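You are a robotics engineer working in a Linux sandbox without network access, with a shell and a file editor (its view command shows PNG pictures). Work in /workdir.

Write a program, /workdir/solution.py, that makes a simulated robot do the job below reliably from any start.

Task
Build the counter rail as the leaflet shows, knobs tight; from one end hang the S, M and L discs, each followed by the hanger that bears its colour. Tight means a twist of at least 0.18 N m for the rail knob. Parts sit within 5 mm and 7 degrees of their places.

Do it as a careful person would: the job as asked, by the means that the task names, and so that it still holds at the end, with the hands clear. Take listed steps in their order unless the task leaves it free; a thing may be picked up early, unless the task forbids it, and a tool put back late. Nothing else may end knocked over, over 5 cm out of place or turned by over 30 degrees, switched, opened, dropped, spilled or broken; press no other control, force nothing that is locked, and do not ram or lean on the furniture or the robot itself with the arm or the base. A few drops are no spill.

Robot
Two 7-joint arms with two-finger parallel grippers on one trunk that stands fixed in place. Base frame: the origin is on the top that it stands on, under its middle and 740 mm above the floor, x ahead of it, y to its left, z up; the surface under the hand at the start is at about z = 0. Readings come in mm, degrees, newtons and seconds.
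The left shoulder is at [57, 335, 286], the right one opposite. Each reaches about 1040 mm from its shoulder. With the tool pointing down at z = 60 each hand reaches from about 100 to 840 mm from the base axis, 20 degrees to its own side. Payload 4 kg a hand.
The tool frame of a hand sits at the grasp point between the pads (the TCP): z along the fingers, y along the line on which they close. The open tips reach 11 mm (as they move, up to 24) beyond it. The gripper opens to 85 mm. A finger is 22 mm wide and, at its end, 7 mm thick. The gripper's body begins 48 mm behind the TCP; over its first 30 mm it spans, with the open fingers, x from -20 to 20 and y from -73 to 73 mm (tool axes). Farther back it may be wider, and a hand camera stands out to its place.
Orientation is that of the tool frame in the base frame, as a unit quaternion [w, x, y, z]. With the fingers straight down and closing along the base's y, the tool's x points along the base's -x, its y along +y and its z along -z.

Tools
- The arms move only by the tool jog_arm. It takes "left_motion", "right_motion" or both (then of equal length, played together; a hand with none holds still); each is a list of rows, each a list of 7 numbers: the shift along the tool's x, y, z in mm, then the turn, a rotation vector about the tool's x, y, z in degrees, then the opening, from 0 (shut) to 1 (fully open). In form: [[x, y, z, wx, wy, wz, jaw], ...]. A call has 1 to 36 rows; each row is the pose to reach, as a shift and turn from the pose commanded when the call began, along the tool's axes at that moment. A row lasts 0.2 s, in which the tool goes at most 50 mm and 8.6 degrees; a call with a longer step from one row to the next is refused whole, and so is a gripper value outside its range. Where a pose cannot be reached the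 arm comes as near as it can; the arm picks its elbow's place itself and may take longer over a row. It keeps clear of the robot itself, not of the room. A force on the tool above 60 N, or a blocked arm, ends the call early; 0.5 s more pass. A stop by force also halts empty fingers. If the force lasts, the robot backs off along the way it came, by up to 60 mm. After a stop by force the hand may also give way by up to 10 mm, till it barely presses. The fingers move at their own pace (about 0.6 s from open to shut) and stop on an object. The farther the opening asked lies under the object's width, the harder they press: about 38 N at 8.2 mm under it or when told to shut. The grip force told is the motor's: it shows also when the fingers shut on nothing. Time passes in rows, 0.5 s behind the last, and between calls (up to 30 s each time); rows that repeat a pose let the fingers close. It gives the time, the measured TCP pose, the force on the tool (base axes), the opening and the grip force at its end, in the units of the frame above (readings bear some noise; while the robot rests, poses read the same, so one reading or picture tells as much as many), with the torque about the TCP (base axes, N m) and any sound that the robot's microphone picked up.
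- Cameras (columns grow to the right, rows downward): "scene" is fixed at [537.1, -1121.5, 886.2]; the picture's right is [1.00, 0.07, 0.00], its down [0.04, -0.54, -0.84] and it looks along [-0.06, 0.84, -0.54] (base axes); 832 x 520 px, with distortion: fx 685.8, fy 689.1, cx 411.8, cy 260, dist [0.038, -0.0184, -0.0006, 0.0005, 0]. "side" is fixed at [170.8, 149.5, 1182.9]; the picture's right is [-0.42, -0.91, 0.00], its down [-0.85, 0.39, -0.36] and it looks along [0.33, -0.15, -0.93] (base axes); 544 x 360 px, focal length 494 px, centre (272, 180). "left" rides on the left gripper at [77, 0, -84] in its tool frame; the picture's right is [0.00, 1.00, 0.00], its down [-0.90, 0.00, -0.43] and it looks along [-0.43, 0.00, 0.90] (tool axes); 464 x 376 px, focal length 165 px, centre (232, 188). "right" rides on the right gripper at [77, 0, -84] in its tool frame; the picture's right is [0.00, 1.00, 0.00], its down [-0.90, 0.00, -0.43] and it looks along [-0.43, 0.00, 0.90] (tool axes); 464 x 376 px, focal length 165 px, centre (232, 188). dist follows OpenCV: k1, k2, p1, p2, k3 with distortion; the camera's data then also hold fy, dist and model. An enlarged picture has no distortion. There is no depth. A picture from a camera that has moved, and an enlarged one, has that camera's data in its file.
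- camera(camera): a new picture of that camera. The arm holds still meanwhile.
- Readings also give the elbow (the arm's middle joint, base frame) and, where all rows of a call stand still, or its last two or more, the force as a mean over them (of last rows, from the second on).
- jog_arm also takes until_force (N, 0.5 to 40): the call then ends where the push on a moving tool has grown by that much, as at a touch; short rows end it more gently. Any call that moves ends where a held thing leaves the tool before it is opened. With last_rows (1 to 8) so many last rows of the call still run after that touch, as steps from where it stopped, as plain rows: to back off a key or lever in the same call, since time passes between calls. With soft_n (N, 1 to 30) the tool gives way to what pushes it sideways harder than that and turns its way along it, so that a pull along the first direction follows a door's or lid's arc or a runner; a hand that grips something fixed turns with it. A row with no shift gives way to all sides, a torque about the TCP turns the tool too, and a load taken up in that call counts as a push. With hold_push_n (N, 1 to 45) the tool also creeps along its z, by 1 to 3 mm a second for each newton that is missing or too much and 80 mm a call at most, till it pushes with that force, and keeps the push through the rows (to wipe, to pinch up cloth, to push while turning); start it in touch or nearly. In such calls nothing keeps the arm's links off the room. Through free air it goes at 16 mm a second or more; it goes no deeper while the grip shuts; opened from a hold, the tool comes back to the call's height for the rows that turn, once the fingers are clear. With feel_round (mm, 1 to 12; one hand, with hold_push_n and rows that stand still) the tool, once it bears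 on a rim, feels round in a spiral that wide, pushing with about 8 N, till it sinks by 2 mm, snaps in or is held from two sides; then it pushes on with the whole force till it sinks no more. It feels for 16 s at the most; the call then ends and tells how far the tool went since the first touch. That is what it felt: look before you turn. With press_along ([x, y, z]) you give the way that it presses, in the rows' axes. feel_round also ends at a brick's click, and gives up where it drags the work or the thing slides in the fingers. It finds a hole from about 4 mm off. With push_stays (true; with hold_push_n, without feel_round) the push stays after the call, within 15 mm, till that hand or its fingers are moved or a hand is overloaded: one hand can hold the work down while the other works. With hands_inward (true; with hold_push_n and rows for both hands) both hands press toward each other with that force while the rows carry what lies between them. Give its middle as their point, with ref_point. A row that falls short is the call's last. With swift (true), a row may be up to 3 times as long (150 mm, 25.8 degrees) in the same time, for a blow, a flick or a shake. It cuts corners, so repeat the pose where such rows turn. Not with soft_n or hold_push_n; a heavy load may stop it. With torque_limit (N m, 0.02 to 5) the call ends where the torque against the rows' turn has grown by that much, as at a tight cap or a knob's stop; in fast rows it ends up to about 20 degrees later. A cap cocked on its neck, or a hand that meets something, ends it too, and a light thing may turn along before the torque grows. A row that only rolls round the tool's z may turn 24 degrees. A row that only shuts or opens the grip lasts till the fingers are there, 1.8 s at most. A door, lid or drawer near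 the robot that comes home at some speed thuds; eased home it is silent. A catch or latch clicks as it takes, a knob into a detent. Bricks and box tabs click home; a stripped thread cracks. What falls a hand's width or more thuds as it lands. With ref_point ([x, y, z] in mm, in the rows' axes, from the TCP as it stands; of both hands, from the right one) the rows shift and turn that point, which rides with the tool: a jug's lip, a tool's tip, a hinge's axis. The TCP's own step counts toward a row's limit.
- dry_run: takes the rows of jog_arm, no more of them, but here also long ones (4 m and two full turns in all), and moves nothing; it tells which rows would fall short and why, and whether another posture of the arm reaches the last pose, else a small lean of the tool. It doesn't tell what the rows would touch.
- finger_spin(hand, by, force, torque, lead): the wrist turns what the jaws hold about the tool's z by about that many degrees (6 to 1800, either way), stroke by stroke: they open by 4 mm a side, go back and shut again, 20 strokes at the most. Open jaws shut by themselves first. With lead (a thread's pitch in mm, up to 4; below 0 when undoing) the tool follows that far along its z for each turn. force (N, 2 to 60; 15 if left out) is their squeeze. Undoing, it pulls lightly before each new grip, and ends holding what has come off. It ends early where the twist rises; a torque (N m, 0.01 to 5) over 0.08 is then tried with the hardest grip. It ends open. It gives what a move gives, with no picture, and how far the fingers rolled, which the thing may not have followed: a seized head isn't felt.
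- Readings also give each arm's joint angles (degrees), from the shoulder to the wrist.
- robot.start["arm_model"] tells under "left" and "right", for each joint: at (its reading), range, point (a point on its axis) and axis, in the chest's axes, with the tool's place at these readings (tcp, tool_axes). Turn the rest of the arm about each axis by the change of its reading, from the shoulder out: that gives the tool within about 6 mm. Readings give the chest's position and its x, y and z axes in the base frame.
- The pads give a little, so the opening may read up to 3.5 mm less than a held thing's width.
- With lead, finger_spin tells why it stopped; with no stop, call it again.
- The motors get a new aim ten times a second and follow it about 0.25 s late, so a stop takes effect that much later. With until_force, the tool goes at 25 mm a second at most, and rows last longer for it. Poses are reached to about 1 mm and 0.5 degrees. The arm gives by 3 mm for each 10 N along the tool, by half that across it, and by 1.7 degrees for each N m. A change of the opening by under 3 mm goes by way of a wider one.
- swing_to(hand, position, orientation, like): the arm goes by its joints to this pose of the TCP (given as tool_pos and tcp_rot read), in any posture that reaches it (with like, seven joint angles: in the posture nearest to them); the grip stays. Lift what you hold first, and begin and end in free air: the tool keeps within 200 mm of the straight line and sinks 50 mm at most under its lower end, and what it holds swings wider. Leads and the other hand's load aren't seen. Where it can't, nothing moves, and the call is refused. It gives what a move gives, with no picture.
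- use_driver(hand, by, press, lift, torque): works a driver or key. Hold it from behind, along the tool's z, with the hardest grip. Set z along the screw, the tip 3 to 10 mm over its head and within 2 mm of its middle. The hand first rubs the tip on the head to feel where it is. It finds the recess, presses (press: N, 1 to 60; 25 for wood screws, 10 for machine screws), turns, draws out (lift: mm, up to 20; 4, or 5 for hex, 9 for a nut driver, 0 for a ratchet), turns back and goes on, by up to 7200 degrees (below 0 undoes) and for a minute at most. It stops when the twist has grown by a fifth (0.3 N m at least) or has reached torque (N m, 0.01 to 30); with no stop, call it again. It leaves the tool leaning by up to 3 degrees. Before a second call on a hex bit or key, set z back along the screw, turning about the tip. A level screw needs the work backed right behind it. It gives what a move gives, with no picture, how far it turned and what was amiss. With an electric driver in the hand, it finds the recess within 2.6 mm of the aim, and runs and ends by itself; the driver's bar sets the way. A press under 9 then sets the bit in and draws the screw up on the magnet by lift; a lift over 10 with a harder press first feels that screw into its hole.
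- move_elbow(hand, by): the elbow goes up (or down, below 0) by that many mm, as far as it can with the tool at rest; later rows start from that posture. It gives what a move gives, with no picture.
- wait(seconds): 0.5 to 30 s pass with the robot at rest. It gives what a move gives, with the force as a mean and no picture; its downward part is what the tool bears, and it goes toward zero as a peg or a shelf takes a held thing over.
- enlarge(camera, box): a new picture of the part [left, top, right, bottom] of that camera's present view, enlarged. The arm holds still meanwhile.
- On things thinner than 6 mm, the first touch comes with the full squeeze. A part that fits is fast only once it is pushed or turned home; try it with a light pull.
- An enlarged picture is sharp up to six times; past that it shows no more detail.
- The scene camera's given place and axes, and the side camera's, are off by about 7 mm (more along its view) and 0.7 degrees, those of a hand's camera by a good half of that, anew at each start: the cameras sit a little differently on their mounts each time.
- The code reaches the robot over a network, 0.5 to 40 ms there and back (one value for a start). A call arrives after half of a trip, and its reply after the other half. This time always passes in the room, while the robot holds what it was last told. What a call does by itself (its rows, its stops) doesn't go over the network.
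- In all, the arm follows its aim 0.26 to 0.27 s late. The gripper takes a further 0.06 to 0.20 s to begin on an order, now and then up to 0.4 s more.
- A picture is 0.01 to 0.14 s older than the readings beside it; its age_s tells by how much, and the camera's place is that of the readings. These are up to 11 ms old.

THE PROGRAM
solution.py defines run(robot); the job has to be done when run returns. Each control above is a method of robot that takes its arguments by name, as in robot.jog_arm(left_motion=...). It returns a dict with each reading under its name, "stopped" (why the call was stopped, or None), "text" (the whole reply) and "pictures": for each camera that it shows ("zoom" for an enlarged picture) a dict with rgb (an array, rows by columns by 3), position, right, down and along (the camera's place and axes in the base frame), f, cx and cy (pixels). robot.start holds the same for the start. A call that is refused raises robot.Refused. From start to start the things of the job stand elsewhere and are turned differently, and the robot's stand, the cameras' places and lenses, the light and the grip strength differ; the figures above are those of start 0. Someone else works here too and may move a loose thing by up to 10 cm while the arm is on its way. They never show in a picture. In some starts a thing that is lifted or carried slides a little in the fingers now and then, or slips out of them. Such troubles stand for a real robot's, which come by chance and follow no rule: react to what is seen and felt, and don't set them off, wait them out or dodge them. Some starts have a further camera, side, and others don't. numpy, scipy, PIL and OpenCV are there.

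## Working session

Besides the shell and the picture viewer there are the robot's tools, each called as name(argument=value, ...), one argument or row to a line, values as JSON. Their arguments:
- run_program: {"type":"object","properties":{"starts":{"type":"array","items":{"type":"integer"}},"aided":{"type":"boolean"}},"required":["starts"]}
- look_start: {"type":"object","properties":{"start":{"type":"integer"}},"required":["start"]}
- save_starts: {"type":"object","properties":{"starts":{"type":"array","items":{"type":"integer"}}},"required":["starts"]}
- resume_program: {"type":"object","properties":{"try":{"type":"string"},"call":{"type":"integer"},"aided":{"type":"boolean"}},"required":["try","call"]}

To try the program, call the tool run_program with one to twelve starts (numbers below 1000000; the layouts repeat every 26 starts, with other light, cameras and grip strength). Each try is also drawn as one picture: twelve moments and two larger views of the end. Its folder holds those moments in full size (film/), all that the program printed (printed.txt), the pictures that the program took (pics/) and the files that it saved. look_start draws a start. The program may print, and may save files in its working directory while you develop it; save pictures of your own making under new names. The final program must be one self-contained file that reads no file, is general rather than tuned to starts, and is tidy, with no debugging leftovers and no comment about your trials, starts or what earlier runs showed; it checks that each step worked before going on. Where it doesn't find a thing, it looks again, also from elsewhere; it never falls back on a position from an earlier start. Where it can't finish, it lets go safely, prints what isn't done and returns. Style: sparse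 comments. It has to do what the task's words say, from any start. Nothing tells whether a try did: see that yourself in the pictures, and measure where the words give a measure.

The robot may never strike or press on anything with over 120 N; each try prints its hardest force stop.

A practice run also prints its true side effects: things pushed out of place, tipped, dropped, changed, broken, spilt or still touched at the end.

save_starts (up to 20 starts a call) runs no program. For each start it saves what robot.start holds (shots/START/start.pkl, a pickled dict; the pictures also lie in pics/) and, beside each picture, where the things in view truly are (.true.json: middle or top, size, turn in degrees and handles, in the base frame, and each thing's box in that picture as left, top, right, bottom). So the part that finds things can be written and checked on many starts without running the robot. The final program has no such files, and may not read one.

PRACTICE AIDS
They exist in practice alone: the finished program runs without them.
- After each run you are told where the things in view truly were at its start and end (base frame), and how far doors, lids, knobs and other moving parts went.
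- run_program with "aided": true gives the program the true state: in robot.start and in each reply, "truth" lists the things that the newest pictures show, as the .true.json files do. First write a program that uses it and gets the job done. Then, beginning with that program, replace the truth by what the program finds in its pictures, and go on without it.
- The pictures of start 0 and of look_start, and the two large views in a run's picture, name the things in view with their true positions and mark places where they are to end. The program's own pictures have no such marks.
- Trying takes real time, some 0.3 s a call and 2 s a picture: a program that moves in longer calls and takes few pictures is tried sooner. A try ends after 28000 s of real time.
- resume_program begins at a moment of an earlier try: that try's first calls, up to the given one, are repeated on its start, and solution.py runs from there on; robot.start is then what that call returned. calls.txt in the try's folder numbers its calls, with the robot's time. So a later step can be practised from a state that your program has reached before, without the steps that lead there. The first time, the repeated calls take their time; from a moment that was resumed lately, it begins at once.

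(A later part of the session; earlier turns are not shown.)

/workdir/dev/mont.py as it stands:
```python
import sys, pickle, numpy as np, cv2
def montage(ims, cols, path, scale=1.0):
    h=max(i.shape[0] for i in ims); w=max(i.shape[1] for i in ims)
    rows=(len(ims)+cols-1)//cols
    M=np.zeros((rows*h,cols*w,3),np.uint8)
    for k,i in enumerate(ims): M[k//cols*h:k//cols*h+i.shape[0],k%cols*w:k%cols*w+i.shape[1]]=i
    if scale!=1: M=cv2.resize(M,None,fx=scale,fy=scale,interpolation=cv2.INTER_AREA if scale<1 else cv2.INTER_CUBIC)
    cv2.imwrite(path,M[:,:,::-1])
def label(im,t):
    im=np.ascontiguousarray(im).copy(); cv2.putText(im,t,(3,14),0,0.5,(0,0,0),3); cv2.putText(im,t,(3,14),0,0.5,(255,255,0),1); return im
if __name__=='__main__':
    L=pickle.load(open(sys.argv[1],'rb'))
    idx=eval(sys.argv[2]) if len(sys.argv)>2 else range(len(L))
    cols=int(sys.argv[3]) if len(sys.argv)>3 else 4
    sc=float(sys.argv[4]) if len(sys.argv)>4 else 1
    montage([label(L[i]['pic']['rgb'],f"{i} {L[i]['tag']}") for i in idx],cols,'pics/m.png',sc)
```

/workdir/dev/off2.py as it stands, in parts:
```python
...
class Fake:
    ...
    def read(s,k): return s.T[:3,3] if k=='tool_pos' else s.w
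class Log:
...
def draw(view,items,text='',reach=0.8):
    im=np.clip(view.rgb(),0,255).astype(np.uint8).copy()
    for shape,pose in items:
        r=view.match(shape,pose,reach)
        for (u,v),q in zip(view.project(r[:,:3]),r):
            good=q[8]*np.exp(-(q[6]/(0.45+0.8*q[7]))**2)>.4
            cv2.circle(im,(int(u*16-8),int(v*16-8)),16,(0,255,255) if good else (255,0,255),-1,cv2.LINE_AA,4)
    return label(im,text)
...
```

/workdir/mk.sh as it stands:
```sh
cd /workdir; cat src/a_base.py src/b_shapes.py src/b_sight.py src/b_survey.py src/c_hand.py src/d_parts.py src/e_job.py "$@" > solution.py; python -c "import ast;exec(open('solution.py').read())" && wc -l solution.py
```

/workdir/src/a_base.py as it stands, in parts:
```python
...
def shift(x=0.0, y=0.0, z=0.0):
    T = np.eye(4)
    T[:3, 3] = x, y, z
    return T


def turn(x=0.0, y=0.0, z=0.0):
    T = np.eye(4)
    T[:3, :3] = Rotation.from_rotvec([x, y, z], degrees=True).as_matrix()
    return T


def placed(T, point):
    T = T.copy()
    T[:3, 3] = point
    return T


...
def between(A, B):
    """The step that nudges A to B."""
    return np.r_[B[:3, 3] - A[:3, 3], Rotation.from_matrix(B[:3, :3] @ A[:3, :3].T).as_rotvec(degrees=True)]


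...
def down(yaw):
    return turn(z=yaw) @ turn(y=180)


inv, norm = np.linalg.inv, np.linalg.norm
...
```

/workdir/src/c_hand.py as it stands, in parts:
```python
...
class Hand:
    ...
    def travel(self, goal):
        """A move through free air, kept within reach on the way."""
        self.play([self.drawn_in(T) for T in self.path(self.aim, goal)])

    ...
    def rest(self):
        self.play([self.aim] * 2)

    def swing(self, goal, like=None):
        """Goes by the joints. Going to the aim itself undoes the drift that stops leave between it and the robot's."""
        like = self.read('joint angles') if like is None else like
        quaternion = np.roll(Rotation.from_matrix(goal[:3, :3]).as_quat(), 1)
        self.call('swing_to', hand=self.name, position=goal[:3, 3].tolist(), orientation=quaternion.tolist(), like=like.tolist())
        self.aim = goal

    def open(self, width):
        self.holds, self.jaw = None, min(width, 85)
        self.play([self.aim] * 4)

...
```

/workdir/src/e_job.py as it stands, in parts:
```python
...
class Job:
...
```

View /workdir/start0/pics/000_scene.png

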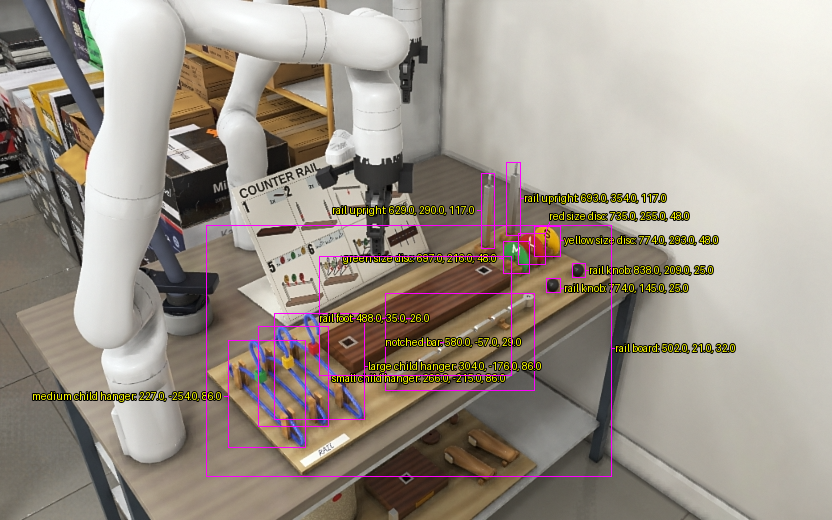

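```bash
cd /workdir && ls runs/024_start12 runs/025_start8 && cut -c1-170 runs/024_start15/printed.txt | grep -v '^$' | head -120; tail -5 runs/024_start15/calls.txt | cut -c1-200
```

```text
runs/024_start12:
calls.txt
film
film.png
log.pkl
pics
printed.txt
solution.py

runs/025_start8:
calls.txt
film
film.png
log.pkl
pics
pics.bin
printed.txt
solution.py
    60 seek    bar [  -0.  -130.5   28.8   -3.1   -0.     0. ] 0.67
    60 seek    first upright [369.8  80.1 190.1  -0.2   0.2   2.8] 0.60
    60 seek    second upright [279.8  79.9 190.8  -0.7   0.  179.6] 0.59
    60 seek    first knob [ 280.  -124.8   24.2   -0.2   -0.   114.3] 0.77
    60 seek    second knob [ 369.9 -124.9   23.8   -0.2   -0.2   65.6] 0.68
    60 seek    yellow disc [385.7 -19.6  46.8  -1.8  -0.2 179.6] 0.51
    60 seek    green disc [274.9 -19.9  47.5  -0.1  -0.2  -0.3] 0.43
    60 seek    red disc [330.  -19.6  47.1  -0.   -0.3  -0.4] 0.49
    60 letters None [('yellow', [1.23, 0.04, 0.92]), ('green', [0.11, 1.23, 0.12]), ('red', [0.53, 0.32, 2.09])]
    60 seek    yellow hanger [-334.1  -20.   138.9    0.     0.5   -0.1] 0.60
    60 seek    green hanger [-389.2  -19.9  138.7   -0.     0.5    0. ] 0.62
    60 seek    red hanger [-279.2  -19.8  138.9   -0.1    0.5   -0. ] 0.68
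    60 choose  first upright [ 279.9   79.9  185.  -126.6  127.5   -0.5] 0
   127 spot    first upright [280.2  80.  189.7   0.1   0.  -89.6] 0.72 pics 47-50
   132 spot    first upright [280.2  80.5 189.7   0.3   0.3 -89.6] 0.79 pics 51-52
   137 feel    first upright [279.8  79.5 230.6   0.2   0.1 -89.2] 0.70 pics 53-56
   148 feel    first upright [-190.     0.4  233.5   -0.2   -0.2  -90.4] 0.70 pics 57-60
   155 lower   first upright [-190.1   -0.6  195.1    0.1   -0.1  -89.9] 0 0.11
   160 spot    first upright [-189.9   -0.5  194.4    0.2    0.1  -90.3] 0.73 pics 61-64
   160 choose  second upright [ 369.8   80.1  184.3  130.1 -123.9    0. ] 0
   167 spot    second upright [370.   80.  190.    0.1  -0.  -89.2] 0.72 pics 65-68
   172 spot    second upright [370.   80.1 189.9   0.3   0.3 -89.3] 0.77 pics 69-70
   177 feel    second upright [370.7  78.5 231.2   0.    0.2 -89. ] 0.68 pics 71-74
   185 feel    second upright [189.7   0.4 233.3   0.1  -0.1 -89.7] 0.66 pics 75-78
   192 lower   second upright [190.1  -0.6 194.7   0.2  -0.  -89.7] 0 -0.27
   196 spot    second upright [190.2  -0.6 194.4   0.2   0.1 -90.6] 0.72 pics 79-82
   196 choose  bar [  -0.  -130.    38.6  176.9    0.     0. ] 0
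   204 spot    bar [  -0.2 -130.2   29.1   -0.1    0.2 -180. ] 0.76 pics 83-87
   209 spot    bar [  -0.3 -130.1   29.1    0.1    0.2 -180. ] 0.74 pics 88-89
   215 feel    bar [   0.1 -129.1   65.7   -0.1    0.5 -179.8] 0.76 pics 90-94
   224 feel    bar [  0.8  -0.5 242.7   0.1  -0.2 180. ] 0.68 pics 95-99
   231 lower   bar [  0.4  -1.3 204.9  -0.   -0.1 180. ] 0 -0.09
   236 spot    bar [  0.5  -1.  204.9   0.   -1.3 180. ] 0.73 pics 100-104
   236 choose  first knob [ 279.1 -122.8   39.5  147.3  -95.2   10.5] 8
   242 spot    first knob [ 279.8 -124.9   24.6    0.2   -0.1  114.2] 0.78 pics 105-106
   247 spot    first knob [ 279.9 -124.5   24.6    0.2   -0.1  114.2] 0.74 pics 107-107
   252 feel    first knob [ 280.2 -125.7   54.2    0.2   -0.1  114.2] 0.71 pics 108-109
   263 choose  first knob [ 220.3  -99.9   39.7 -151.    97.7    0.3] 0
   266 spot    first knob [220.3 -99.9  24.9   0.7  -0.4 114.2] 0.77 pics 110-111
   270 spot    first knob [220.2 -99.6  24.9   0.7  -0.4 114.2] 0.59 pics 112-112
   275 feel    first knob [ 221.2 -100.4   55.9    0.7   -0.3  114.2] 0.70 pics 113-114
   285 feel    first knob [-189.5   -0.   248.4   -0.1    0.2 -125.8] 0.68 pics 115-116
   289 lower   first knob [-189.5   -0.8  235.2   -0.1    0.1 -125.8] 0 6.22
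   358 spin    first knob [-189.1   -0.7  232.8   -0.7   -0.2 -115.2] strokes: 5
   418 spin    first knob [-187.7   -0.3  230.9   -0.4   -0.3 -114.9] strokes: 5
   468 spin    first knob [-190.3   -1.2  229.6   -0.4    0.3   80.8] stopped: the twist at the wrist rose to the torque asked for
   473 spot    first knob [-189.8   -0.1  229.    -0.1   -0.1   80.8] 0.74 pics 117-118
   473 choose  second knob [ 367.3 -121.4   38.7  152.4  -78.4   21.8] 16
   480 spot    second knob [ 369.7 -125.1   24.3   -0.4   -0.1  125.6] 0.74 pics 119-120
   484 spot    second knob [ 369.9 -124.9   24.2   -0.4   -0.1  125.6] 0.73 pics 121-121
   489 feel    second knob [ 369.8 -125.2   56.3   -0.4   -0.1  125.6] 0.70 pics 122-123
   503 choose  second knob [ 180.  -119.4   39.7 -143.2  108.7   -0.2] 0
   508 spot    second knob [ 180.1 -119.3   24.7    0.5    0.2  -74.4] 0.78 pics 124-125
   513 spot    second knob [ 179.8 -119.    24.7    0.5    0.2  -74.4] 0.60 pics 126-126
   518 feel    second knob [ 179.8 -119.2   54.6    0.5    0.2  -74.4] 0.67 pics 127-128
   530 feel    second knob [190.4  -0.4 248.    0.   -0.  -86.1] 0.64 pics 129-130
   534 lower   second knob [190.   -1.  235.1  -0.   -0.1 -86.1] 0 6.07
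   602 spin    second knob [190.1  -0.5 232.6   0.6  -0.8 -56.1] strokes: 5
   662 spin    second knob [188.8  -0.9 231.    0.1  -0.4 -56.4] strokes: 5
   712 spin    second knob [189.8  -1.  230.2  -0.9   0.8 133.3] stopped: the twist at the wrist rose to the torque asked for
   716 spot    second knob [189.6   0.1 228.9  -0.2   0.5 133.3] 0.75 pics 131-132
   716 choose  yellow disc [ 385.1  -16.2   80.1  124.3 -125.3    7.7] 6
   721 spot    yellow disc [385.2 -19.8  47.   -0.6  -0.1 179.9] 0.62 pics 133-134
   726 spot    yellow disc [385.2 -19.6  47.   -0.7  -0.1 179.9] 0.66 pics 135-135
   732 feel    yellow disc [386.4 -19.7  97.2  -1.   -0.3 179.6] 0.64 pics 136-137
   743 feel    yellow disc [-124.7   -0.8  262.5    0.1   -0.4  179.9] 0.69 pics 138-139
   751 lower   yellow disc [-124.6   -0.8  207.1   -0.3    0.1  179.9] 0 5.05
   756 spot    yellow disc [-124.9   -0.7  201.9   -0.4   -0.4  180. ] 0.68 pics 140-141
   756 choose  green disc [ 274.8  -19.8   80.9 -126.9  127.6   -0.3] 0
   762 spot    green disc [275.2 -20.   47.4   0.   -0.4  -0.2] 0.65 pics 142-143
   767 spot    green disc [275.3 -19.8  47.4   0.   -0.3   0. ] 0.68 pics 144-144
   772 feel    green disc [274.9 -21.1  98.3   0.4  -0.4  -0.2] 0.64 pics 145-146
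   782 feel    green disc [-24.6  -1.4 262.3  -0.3  -0.2  -0.5] 0.63 pics 147-148
   790 lower   green disc [-24.9  -1.4 207.2   0.2   0.1   0. ] 0 5.16
   794 spot    green disc [-25.1  -0.9 201.8   0.1  -0.3   0.1] 0.68 pics 149-150
   794 choose  red disc [ 329.8  -19.6   80.6 -126.7  127.5   -0.4] 0
   800 spot    red disc [330.2 -19.7  47.2   0.1  -0.2  -0.1] 0.64 pics 151-152
   805 spot    red disc [330.2 -19.6  47.2   0.1  -0.3  -0.2] 0.62 pics 153-153
   810 feel    red disc [331.3 -20.3  98.3   0.4  -0.4  -0.4] 0.62 pics 154-155
   819 feel    red disc [ 76.   -1.  262.1  -0.4  -0.2  -0.3] 0.65 pics 156-157
   828 lower   red disc [ 75.8  -0.  206.8   0.2   0.1   0.2] 0 4.80
   832 spot    red disc [ 75.4   0.  201.8   0.1  -0.2   0.4] 0.67 pics 158-159
   832 choose  yellow hanger [-333.9    7.1  155.3  112.7 -112.6   25.5] 0
   838 spot    yellow hanger [-332.5  -20.2  140.    -0.3    1.2   -0.1] 0.72 pics 160-163
   845 spot    yellow hanger [-332.3  -20.1  140.    -0.2    1.3   -0. ] 0.78 pics 164-165
   852 feel    yellow hanger [-332.6  -20.7  210.2   -0.5    1.1   -0.1] 0.71 pics 166-169
   864 feel    yellow hanger [-74.3  44.3 397.    0.7   0.2  -0.3] 0.74 pics 170-173
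   876 feel    yellow hanger [-74.6  18.4 273.8  34.8  -0.   -0.2] 0.66 pics 174-177
   891 lower   yellow hanger [-73.4  -1.7 191.8  -0.1  -0.1  -0. ] 0 0.22
   896 spot    yellow hanger [-73.5  -0.5 191.7   2.8   0.1  -0.1] 0.73 pics 178-181
   896 choose  green hanger [-389.1    7.2  155.   112.8 -112.5   25.6] 0
   902 spot    green hanger [-387.9  -19.5  139.2   -0.1    1.3   -0. ] 0.66 pics 182-185
   909 spot    green hanger [-387.6  -19.7  139.2   -0.1    1.1   -0. ] 0.80 pics 186-187
   916 feel    green hanger [-386.8  -19.1  208.4   -0.3    1.1    0.1] 0.60 pics 188-191
   928 feel    green hanger [ 24.8  41.7 399.2   0.3  -0.1  -0. ] 0.75 pics 192-195
   940 feel    green hanger [ 25.6  18.5 273.7  34.8   0.1   0.1] 0.67 pics 196-199
   956 lower   green hanger [ 26.2  -0.9 191.6   0.    0.    0. ] 0 0.13
   960 spot    green hanger [ 26.3  -0.4 191.5   1.3   0.1   0.1] 0.73 pics 200-203
   960 choose  red hanger [-279.1    7.3  155.2  112.7 -112.5   25.6] 0
   969 spot    red hanger [-277.9  -19.9  139.4   -0.1    1.1   -0. ] 0.77 pics 204-207
   976 spot    red hanger [-277.9  -20.   139.4   -0.1    1.1   -0. ] 0.79 pics 208-209
   983 feel    red hanger [-277.6  -19.5  210.9   -0.2    1.4   -0.1] 0.79 pics 210-213
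   996 feel    red hanger [125.4  43.4 399.2   0.2   0.2  -0.2] 0.74 pics 214-217
  1008 feel    red hanger [125.5  17.5 273.7  35.1  -0.    0.1] 0.66 pics 218-221
  1024 lower   red hanger [125.2  -1.2 191.1   0.1   0.1   0. ] 0 -0.39
  1029 spot    red hanger [125.3  -0.3 191.6   2.6   0.1   0. ] 0.67 pics 222-225
END 1033.5 [] 
529 1029.0 s enlarge
530 1029.1 s enlarge
531 1029.1 s enlarge
532 1032.1 s jog_arm
533 1033.5 s jog_arm
```

```bash
cd /workdir && cat dev/slips.py; grep -H -E "slipped|not seen in|not where|closed to|caught" runs/0{1,2}*/printed.txt | grep -v 025_ | cut -c1-150 | head -50
```

```text
exec(open('/workdir/dev/off2.py').read())
import glob,os
for d in sorted(glob.glob('/workdir/runs/'+sys.argv[1]+'/log.pkl')):
    G=Log(d.split('/')[-2]); last={}; out=[]
    for w,n,r,k in G.notes:
        if w in('spot','feel') and r[0] is not None and r[2]:
            held=inv(G.log[r[2][0]]['tools']['left'][0])@r[0]
            if w=='feel' and n in last:
                e=between(last[n],held)
                if norm(e[:3])>(4.5 if 'hanger' in n else 3) or (norm(e[3:])>4 and 'knob' not in n): out.append((n,int(G.log[r[2][0]]['t']),e.round().tolist()))
            last[n]=held
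    print(G.path,out,[l.strip() for l in open(d.replace('log.pkl','printed.txt')) if 'slipped' in l or 'not where' in l])
runs/020_start7/printed.txt:TROUBLE the part slipped in the fingers ['notched:lifted']
runs/020_start9/printed.txt:TROUBLE the part slipped in the fingers ['large:lifted']
runs/021_start2/printed.txt:red hanger: the fingers closed to 0.0 mm, not to 6
runs/021_start2/printed.txt:red hanger: the fingers closed to 0.0 mm, not to 6
runs/021_start2/printed.txt:red hanger: the fingers closed to 0.2 mm, not to 6
runs/021_start2/printed.txt:red hanger: the fingers closed to 0.1 mm, not to 6
runs/021_start2/printed.txt:red hanger: the fingers closed to 0.1 mm, not to 6
runs/021_start2/printed.txt:red hanger: the fingers closed to 0.0 mm, not to 6
runs/021_start2/printed.txt:red hanger: the fingers closed to 0.0 mm, not to 6
runs/024_start12/printed.txt:second upright: the part slipped in the fingers
runs/024_start12/printed.txt:second upright: the second upright is not where it was
runs/024_start13/printed.txt:bar: the part slipped in the fingers
runs/024_start14/printed.txt:second upright: the second upright is not where it was
runs/024_start14/printed.txt:second upright: the second upright is not where it was
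```

```bash
cd /workdir && cut -c1-150 runs/024_start12/printed.txt | grep -v '^$' | sed -n 13,40p; cut -c1-150 runs/024_start13/printed.txt | grep -v '^$' | sed -n 25,42p
```

```text
    63 choose  first upright [ 280.    79.6  185.2 -126.5  127.5   -0.3] 0
   129 spot    first upright [280.1  79.7 190.9  -0.   -0.2 -89.2] 0.69 pics 47-50
   134 spot    first upright [280.1  79.4 190.8   0.   -0.2 -89.4] 0.75 pics 51-52
   140 feel    first upright [280.5  78.9 231.4   0.1   0.2 -88.8] 0.68 pics 53-56
   150 feel    first upright [-190.3   -0.3  233.4    0.     0.1  -90.4] 0.61 pics 57-60
   157 lower   first upright [-190.2   -0.4  195.4    0.1    0.   -89.9] 0 0.39
   162 spot    first upright [-190.1   -0.1  194.6   -0.1   -0.2  -90.1] 0.70 pics 61-64
   162 choose  second upright [ 370.    79.5  185.3 -126.1  127.7    0.1] 0
   169 spot    second upright [370.   79.6 190.4  -0.2   0.1  90.4] 0.69 pics 65-68
   174 spot    second upright [370.1  79.7 190.3  -0.1  -0.2  90.5] 0.76 pics 69-70
   180 feel    second upright [370.6  78.8 230.1   0.   -0.1  90.9] 0.64 pics 71-74
second upright: the part slipped in the fingers
   219 still   first upright [-190.2    0.2  194.1    0.3   -0.3  -89.7] 0.64
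   219 still   bar [   0.2 -130.5   29.    -2.7   -0.    -0. ] 0.64
   219 still   first knob [ 280.1 -125.3   25.     0.1   -0.3 -155.5] 0.74
   219 still   second knob [ 370.  -125.5   24.5   -0.6   -0.1  114. ] 0.72
   219 still   yellow disc [385.5 -19.9  46.8   0.1  -0.5  -0.2] 0.52
   219 still   green disc [275.3 -20.2  47.9  -0.8   0.1 179.9] 0.47
   219 still   red disc [329.1 -20.1  47.3  -0.1   1.5  -0. ] 0.43
   219 still   yellow hanger [-333.7  -20.   139.4   -0.     0.5   -0.1] 0.58
   219 still   green hanger [-388.8  -20.1  138.9   -0.     0.6   -0. ] 0.61
   219 still   red hanger [-278.8  -19.9  139.5   -0.1    0.6   -0. ] 0.67
   219 seek    second upright [-195.9  -24.1  246.4  135.2 -115.8   -0.4] 0.37
   265 still   first upright [-190.3    0.1  194.1    0.4   -0.3  -90.2] 0.65
   265 still   bar [  -0.  -130.6   29.3   -3.    -0.    -0. ] 0.64
   265 still   first knob [ 280.1 -125.3   25.1    0.1   -0.3 -155.5] 0.75
   265 still   second knob [ 370.1 -125.6   24.5   -0.6   -0.1  114. ] 0.71
   265 still   yellow disc [385.6 -20.1  46.9   0.1  -0.3  -0.4] 0.52
   190 lower   second upright [190.4   0.1 193.4   0.    0.  -90.2] 0 -1.56
   195 spot    second upright [190.   -0.1 194.4  -0.    0.1 -90.4] 0.71 pics 79-82
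   195 choose  bar [   0.2 -129.9   38.5  176.6    0.    -0.1] 0
   202 spot    bar [   0.2 -130.1   28.6   -0.1    0.5 -180. ] 0.74 pics 83-87
   208 spot    bar [   0.7 -130.1   28.7   -0.6    0.5 -180. ] 0.72 pics 88-89
   213 feel    bar [  -1.  -129.2   64.7   -0.1    1.1 -180. ] 0.71 pics 90-94
bar: the part slipped in the fingers
   255 still   first upright [-190.2   -0.5  193.8    0.2   -0.2  -89.9] 0.61
   255 still   second upright [190.3  -0.1 194.4   0.5  -0.2 -90.4] 0.64
   255 still   first knob [ 280.1 -125.    24.5   -0.3   -0.1  113.8] 0.76
   255 still   second knob [ 370.1 -125.1   24.1    0.5   -0.3 -155.6] 0.71
   255 still   yellow disc [385.9 -19.8  46.7  -1.7  -0.2 179.8] 0.53
   255 still   green disc [275.3 -20.   47.5  -0.1  -0.4  -0. ] 0.41
   255 still   red disc [330.1 -19.8  47.1   0.   -0.2  -0. ] 0.50
   255 still   yellow hanger [-333.7  -20.3  139.5    0.1    0.6    0. ] 0.56
   255 still   green hanger [-388.7  -20.4  139.     0.2    0.7    0.1] 0.60
   255 still   red hanger [-279.   -20.2  139.4   -0.1    0.6   -0. ] 0.66
   255 seek    bar [  -2.2 -128.8   39.9 -126.8    0.4    0.1] 0.50
```

```bash
cd /workdir && python dev/slips.py '02[0-4]*' 2>&1 | cut -c1-260; grep -H -i -E "slipp|trouble" runs/01*/printed.txt | cut -c1-140 | head -20
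```

```text
Traceback (most recent call last):
  File "/workdir/dev/slips.py", line 4, in <module>
    G=Log(d.split('/')[-2]); last={}; out=[]
  File "<string>", line 12, in __init__
AttributeError: 'list' object has no attribute 'get'
runs/019_start0/printed.txt:TROUBLE a pose was out of reach ['small:lifted']
```

```bash
cd /workdir && cat > dev/meet.py <<'EOF'

import re
np.set_printoptions(suppress=True, precision=1, linewidth=220)
def note(*a): pass
def run(robot):
    job = Job(robot); L, R = job.left, job.right
    C = np.array([520, 0, 400.])
    for h in job.hands: h.travel(placed(h.aim, [*h.aim[:2, 3], 400])); h.open(22)
    first = True
    for lean, yl, yr in ((45, 0, 0), (45, 90, 90), (45, 90, 0), (90, 0, 0), (90, 0, 90), (25, 90, 90), (25, 0, 0), (5, 90, 90)):
        try:
            TR = shift(*C) @ turn(x=lean) @ down(yr)
            TL = shift(*C) @ turn(x=-lean) @ down(-yl)
            L.swing(shift(y=260) @ TL, L.posture); R.swing(TR, R.posture); R.rest(); L.rest()
            print('lean', lean, yl, yr, 'R', R.read('joint angles'), R.read('elbow'), 'L', L.read('joint angles'), L.read('elbow'))
            gaps = list(range(160, -1, -5))
            rows = [[*between(np.eye(4), inv(L.aim) @ shift(y=g) @ TL).tolist(), 22 / 85] for g in gaps]
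            reply = robot.dry_run(left_motion=rows)
            if first: print({k: v for k, v in reply.items() if k not in ('pictures', 'text', 'truth')})
            first = False
            print('   ', reply['text'][:900])
        except Exception as e: print('ERR', lean, yl, yr, e)
    print('\n' * 2500)
EOF
sh mk.sh dev/meet.py
```

```text
1181 solution.py
```

run_program(
  starts=[0],
)

```text
start 0: the program ran to its end; ended at 121 s after 44 calls; force stops 0; side effects: none; picture: runs/026_start0/film.png
truly, at the start (base frame, mm): rail upright middle [629.0, 290.0, 117.0], turned 45.0 degrees; rail upright middle [693.0, 354.0, 117.0], turned 45.0 degrees; notched bar middle [580.0, -57.0, 29.0], turned 45.0 degrees; yellow size disc middle [774.0, 293.0, 48.0], turned 45.0 degrees; small child hanger middle [266.0, -215.0, 86.0], turned 45.0 degrees; green size disc middle [697.0, 216.0, 48.0], turned 45.0 degrees; medium child hanger middle [227.0, -254.0, 86.0], turned 45.0 degrees; red size disc middle [735.0, 255.0, 48.0], turned 45.0 degrees; large child hanger middle [304.0, -176.0, 86.0], turned 45.0 degrees; rail knob middle [774.0, 145.0, 25.0], turned 45.0 degrees; rail knob middle [838.0, 209.0, 25.0], turned 45.0 degrees; rail foot middle [488.0, 35.0, 26.0], turned 45.0 degrees; rail board middle [502.0, 21.0, 32.0], turned 45.0 degrees
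truly, at the end (base frame, mm): rail upright middle [629.0, 290.0, 117.0], turned 45.0 degrees; rail upright middle [693.0, 354.0, 117.0], turned 45.0 degrees; notched bar middle [580.0, -57.0, 29.0], turned 45.0 degrees; yellow size disc middle [774.0, 293.0, 48.0], turned 45.0 degrees; small child hanger middle [266.0, -215.0, 86.0], turned 45.0 degrees; green size disc middle [697.0, 216.0, 48.0], turned 45.0 degrees; medium child hanger middle [227.0, -254.0, 86.0], turned 45.0 degrees; red size disc middle [735.0, 255.0, 48.0], turned 45.0 degrees; large child hanger middle [304.0, -176.0, 86.0], turned 45.0 degrees; rail knob middle [774.0, 145.0, 25.0], turned 45.0 degrees; rail knob middle [838.0, 209.0, 25.0], turned 45.0 degrees; rail foot middle [488.0, 35.0, 26.0], turned 45.0 degrees; rail board middle [502.0, 21.0, 32.0], turned 45.0 degrees; rail leaflet middle [284.0, 209.0, 133.0], turned 48.0 degrees
```

```bash
cd /workdir && grep -v '^$' runs/026_start0/printed.txt | cut -c1-700
```

```text
lean 45 0 0 R [-23.2  40.8 -74.3  75.2   4.4  61.2 143.5] [ 301.6 -444.2  608.2] L [ -24.3   24.7   -9.9   74.8  -39.1   93.5 -163.4] [218.1 409.8 669.6]
{'stopped': None, 'every row is in reach': ''}
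    every row is in reach
lean 45 90 90 R [  8.8  23.3  -7.4  76.8 137.2 -71.8  85.7] [ 225.1 -309.4  672.5] L [-32.9  26.5 -24.5  74.3 -33.5  90.5 -77.5] [212.5 436.8 666.3]
    every row is in reach
lean 45 90 0 R [-23.6  41.  -74.9  75.7   4.8  60.6 143.2] [ 304.8 -447.   607.2] L [-32.9  26.5 -24.5  74.3 -33.5  90.5 -77.5] [212.5 436.8 666.3]
    every row is in reach
lean 90 0 0 R [-37.4  78.3 -95.2  99.7  -6.3  27.  173.1] [ 378.4 -587.6  375.1] L [ -50.4   48.6  -40.4   87.7  -54.7   89.9 -147. ] [254.6 575.  564.8]
    every row is in reach
lean 90 0 90 R [-37.1  63.7 -77.4  99.7 132.9 -36.8 116.8] [ 352.4 -561.4  477.4] L [ -49.4   47.9  -38.4   87.7  -55.7   91.  -146.2] [254.3 570.1 570.7]
    every row is in reach
lean 25 90 90 R [ 34.3  26.9  20.5  60.6 146.8 -86.9  73.6] [ 224.5 -226.4  661.9] L [-26.1  23.8 -30.9  67.9 -12.9  90.4 -92.6] [207.1 406.9 671.9]
    every row is in reach
lean 25 0 0 R [  2.2  31.8 -43.2  59.3   2.   80.4 142. ] [ 277.  -331.2  648.3] L [   4.2   21.    18.9   69.4  -31.1   96.2 -168. ] [211.2 324.7 679.5]
    left hand would fall short: row 32, 33 (row 32: joint 6, 7 at its end (1 is at the shoulder); short by 7.0 mm and 0.0 degrees; another posture of the arm reaches the last pose)
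lean 5 90 90 R [  16.9   43.4  -57.3   37.6 -145.1 -106.5   38.9] [ 332.3 -256.2  597. ] L [  -5.3   21.9  -17.6   63.4    1.6   94.7 -100.8] [212.6 349.4 679.2]
    left hand would fall short: row 24, 25, 26, 27, 28, 29, 30, 31, 32, 33 (row 24: the arm would meet the other arm; short by 6.0 mm and 0.0 degrees; no clear posture reaches the last pose from here; it does with the tool turned by [-11.0, -11.0, 1.0] degrees about the base axes)
```

```bash
cd /workdir && grep -H -E "inspect|survey" runs/025_start{8,16,18,19}/printed.txt | sed 's/runs.025_//; s/.printed.txt//; s/None//; s/  */ /g' | cut -c1-120; python - <<'EOF'
import sys
sys.argv=['x']
exec(open('/workdir/dev/off2.py').read())
ims=[]
for run in (8,16,18,19):
    G=Log(f'025_start{run}')
    for w,n,r,k in G.notes:
        if w=='inspect' and 'knob' in r[0]:
            for i in range(r[3],r[4]): ims.append(draw(G[i],[],f'{run}:{i} t{r[2]}'))
montage(ims,8,'pics/m.png',0.42)
EOF
```

```text
start8: 364 survey 129
start8: 460 inspect small child hanger [-238.7 -1. 129. ] 28 163 167
start8: 460 inspect green size disc [ 10.2 -0.9 209. ] 0 167 167
start8: 460 inspect red size disc [ 326.5 -635.1 -703. ] 180 167 167
start8: 460 inspect large child hanger [-206.2 27.3 116. ] 5 167 167
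start8: 480 inspect rail knob [ 145.3 -155.8 25. ] 153 167 170
start8: 495 inspect rail knob [ 313.6 -133.1 25. ] 153 170 172
start16: 384 survey 129
start16: 494 inspect yellow size disc [106.3 141.5 12.2] 89 163 167
start16: 494 inspect small child hanger [-333.6 -11. 85.2] 2 167 167
start16: 494 inspect red size disc [ 73.7 -1.3 201.2] 0 167 167
start16: 515 inspect large child hanger [73. 82.8 35.2] 74 167 171
start16: 537 inspect rail knob [244.1 -64.3 24.2] 0 171 175
start16: 560 inspect rail knob [170.5 -40.3 54.2] 153 175 179
start18: 373 survey 129
start18: 479 inspect yellow size disc [ 83.6 171. 25.3] 81 163 166
start18: 479 inspect small child hanger [-332.8 -22.2 85.3] 2 166 166
start18: 502 inspect red size disc [285.2 -2.2 48.3] 40 166 170
start18: 502 inspect large child hanger [-279. -15.1 85.3] 0 170 170
start18: 502 inspect rail knob [ 163.3 -862.8 -726.7] 120 170 170
start18: 502 inspect rail knob [ 219.1 -771.5 -726.7] 90 170 170
start19: 384 survey 129
start19: 457 inspect yellow size disc [202.6 21.9 77.9] 5 163 163
start19: 480 inspect small child hanger [-165.1 67. 43.9] 78 163 167
start19: 480 inspect red size disc [ 76.1 -0.1 201.9] 0 167 167
start19: 500 inspect large child hanger [-85.1 1.3 223.9] 86 167 171
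start19: 526 inspect rail knob [ 31.6 -97. 24.9] 90 171 175
start19: 544 inspect rail knob [342.7 -89.8 24.9] 0 175 178
```

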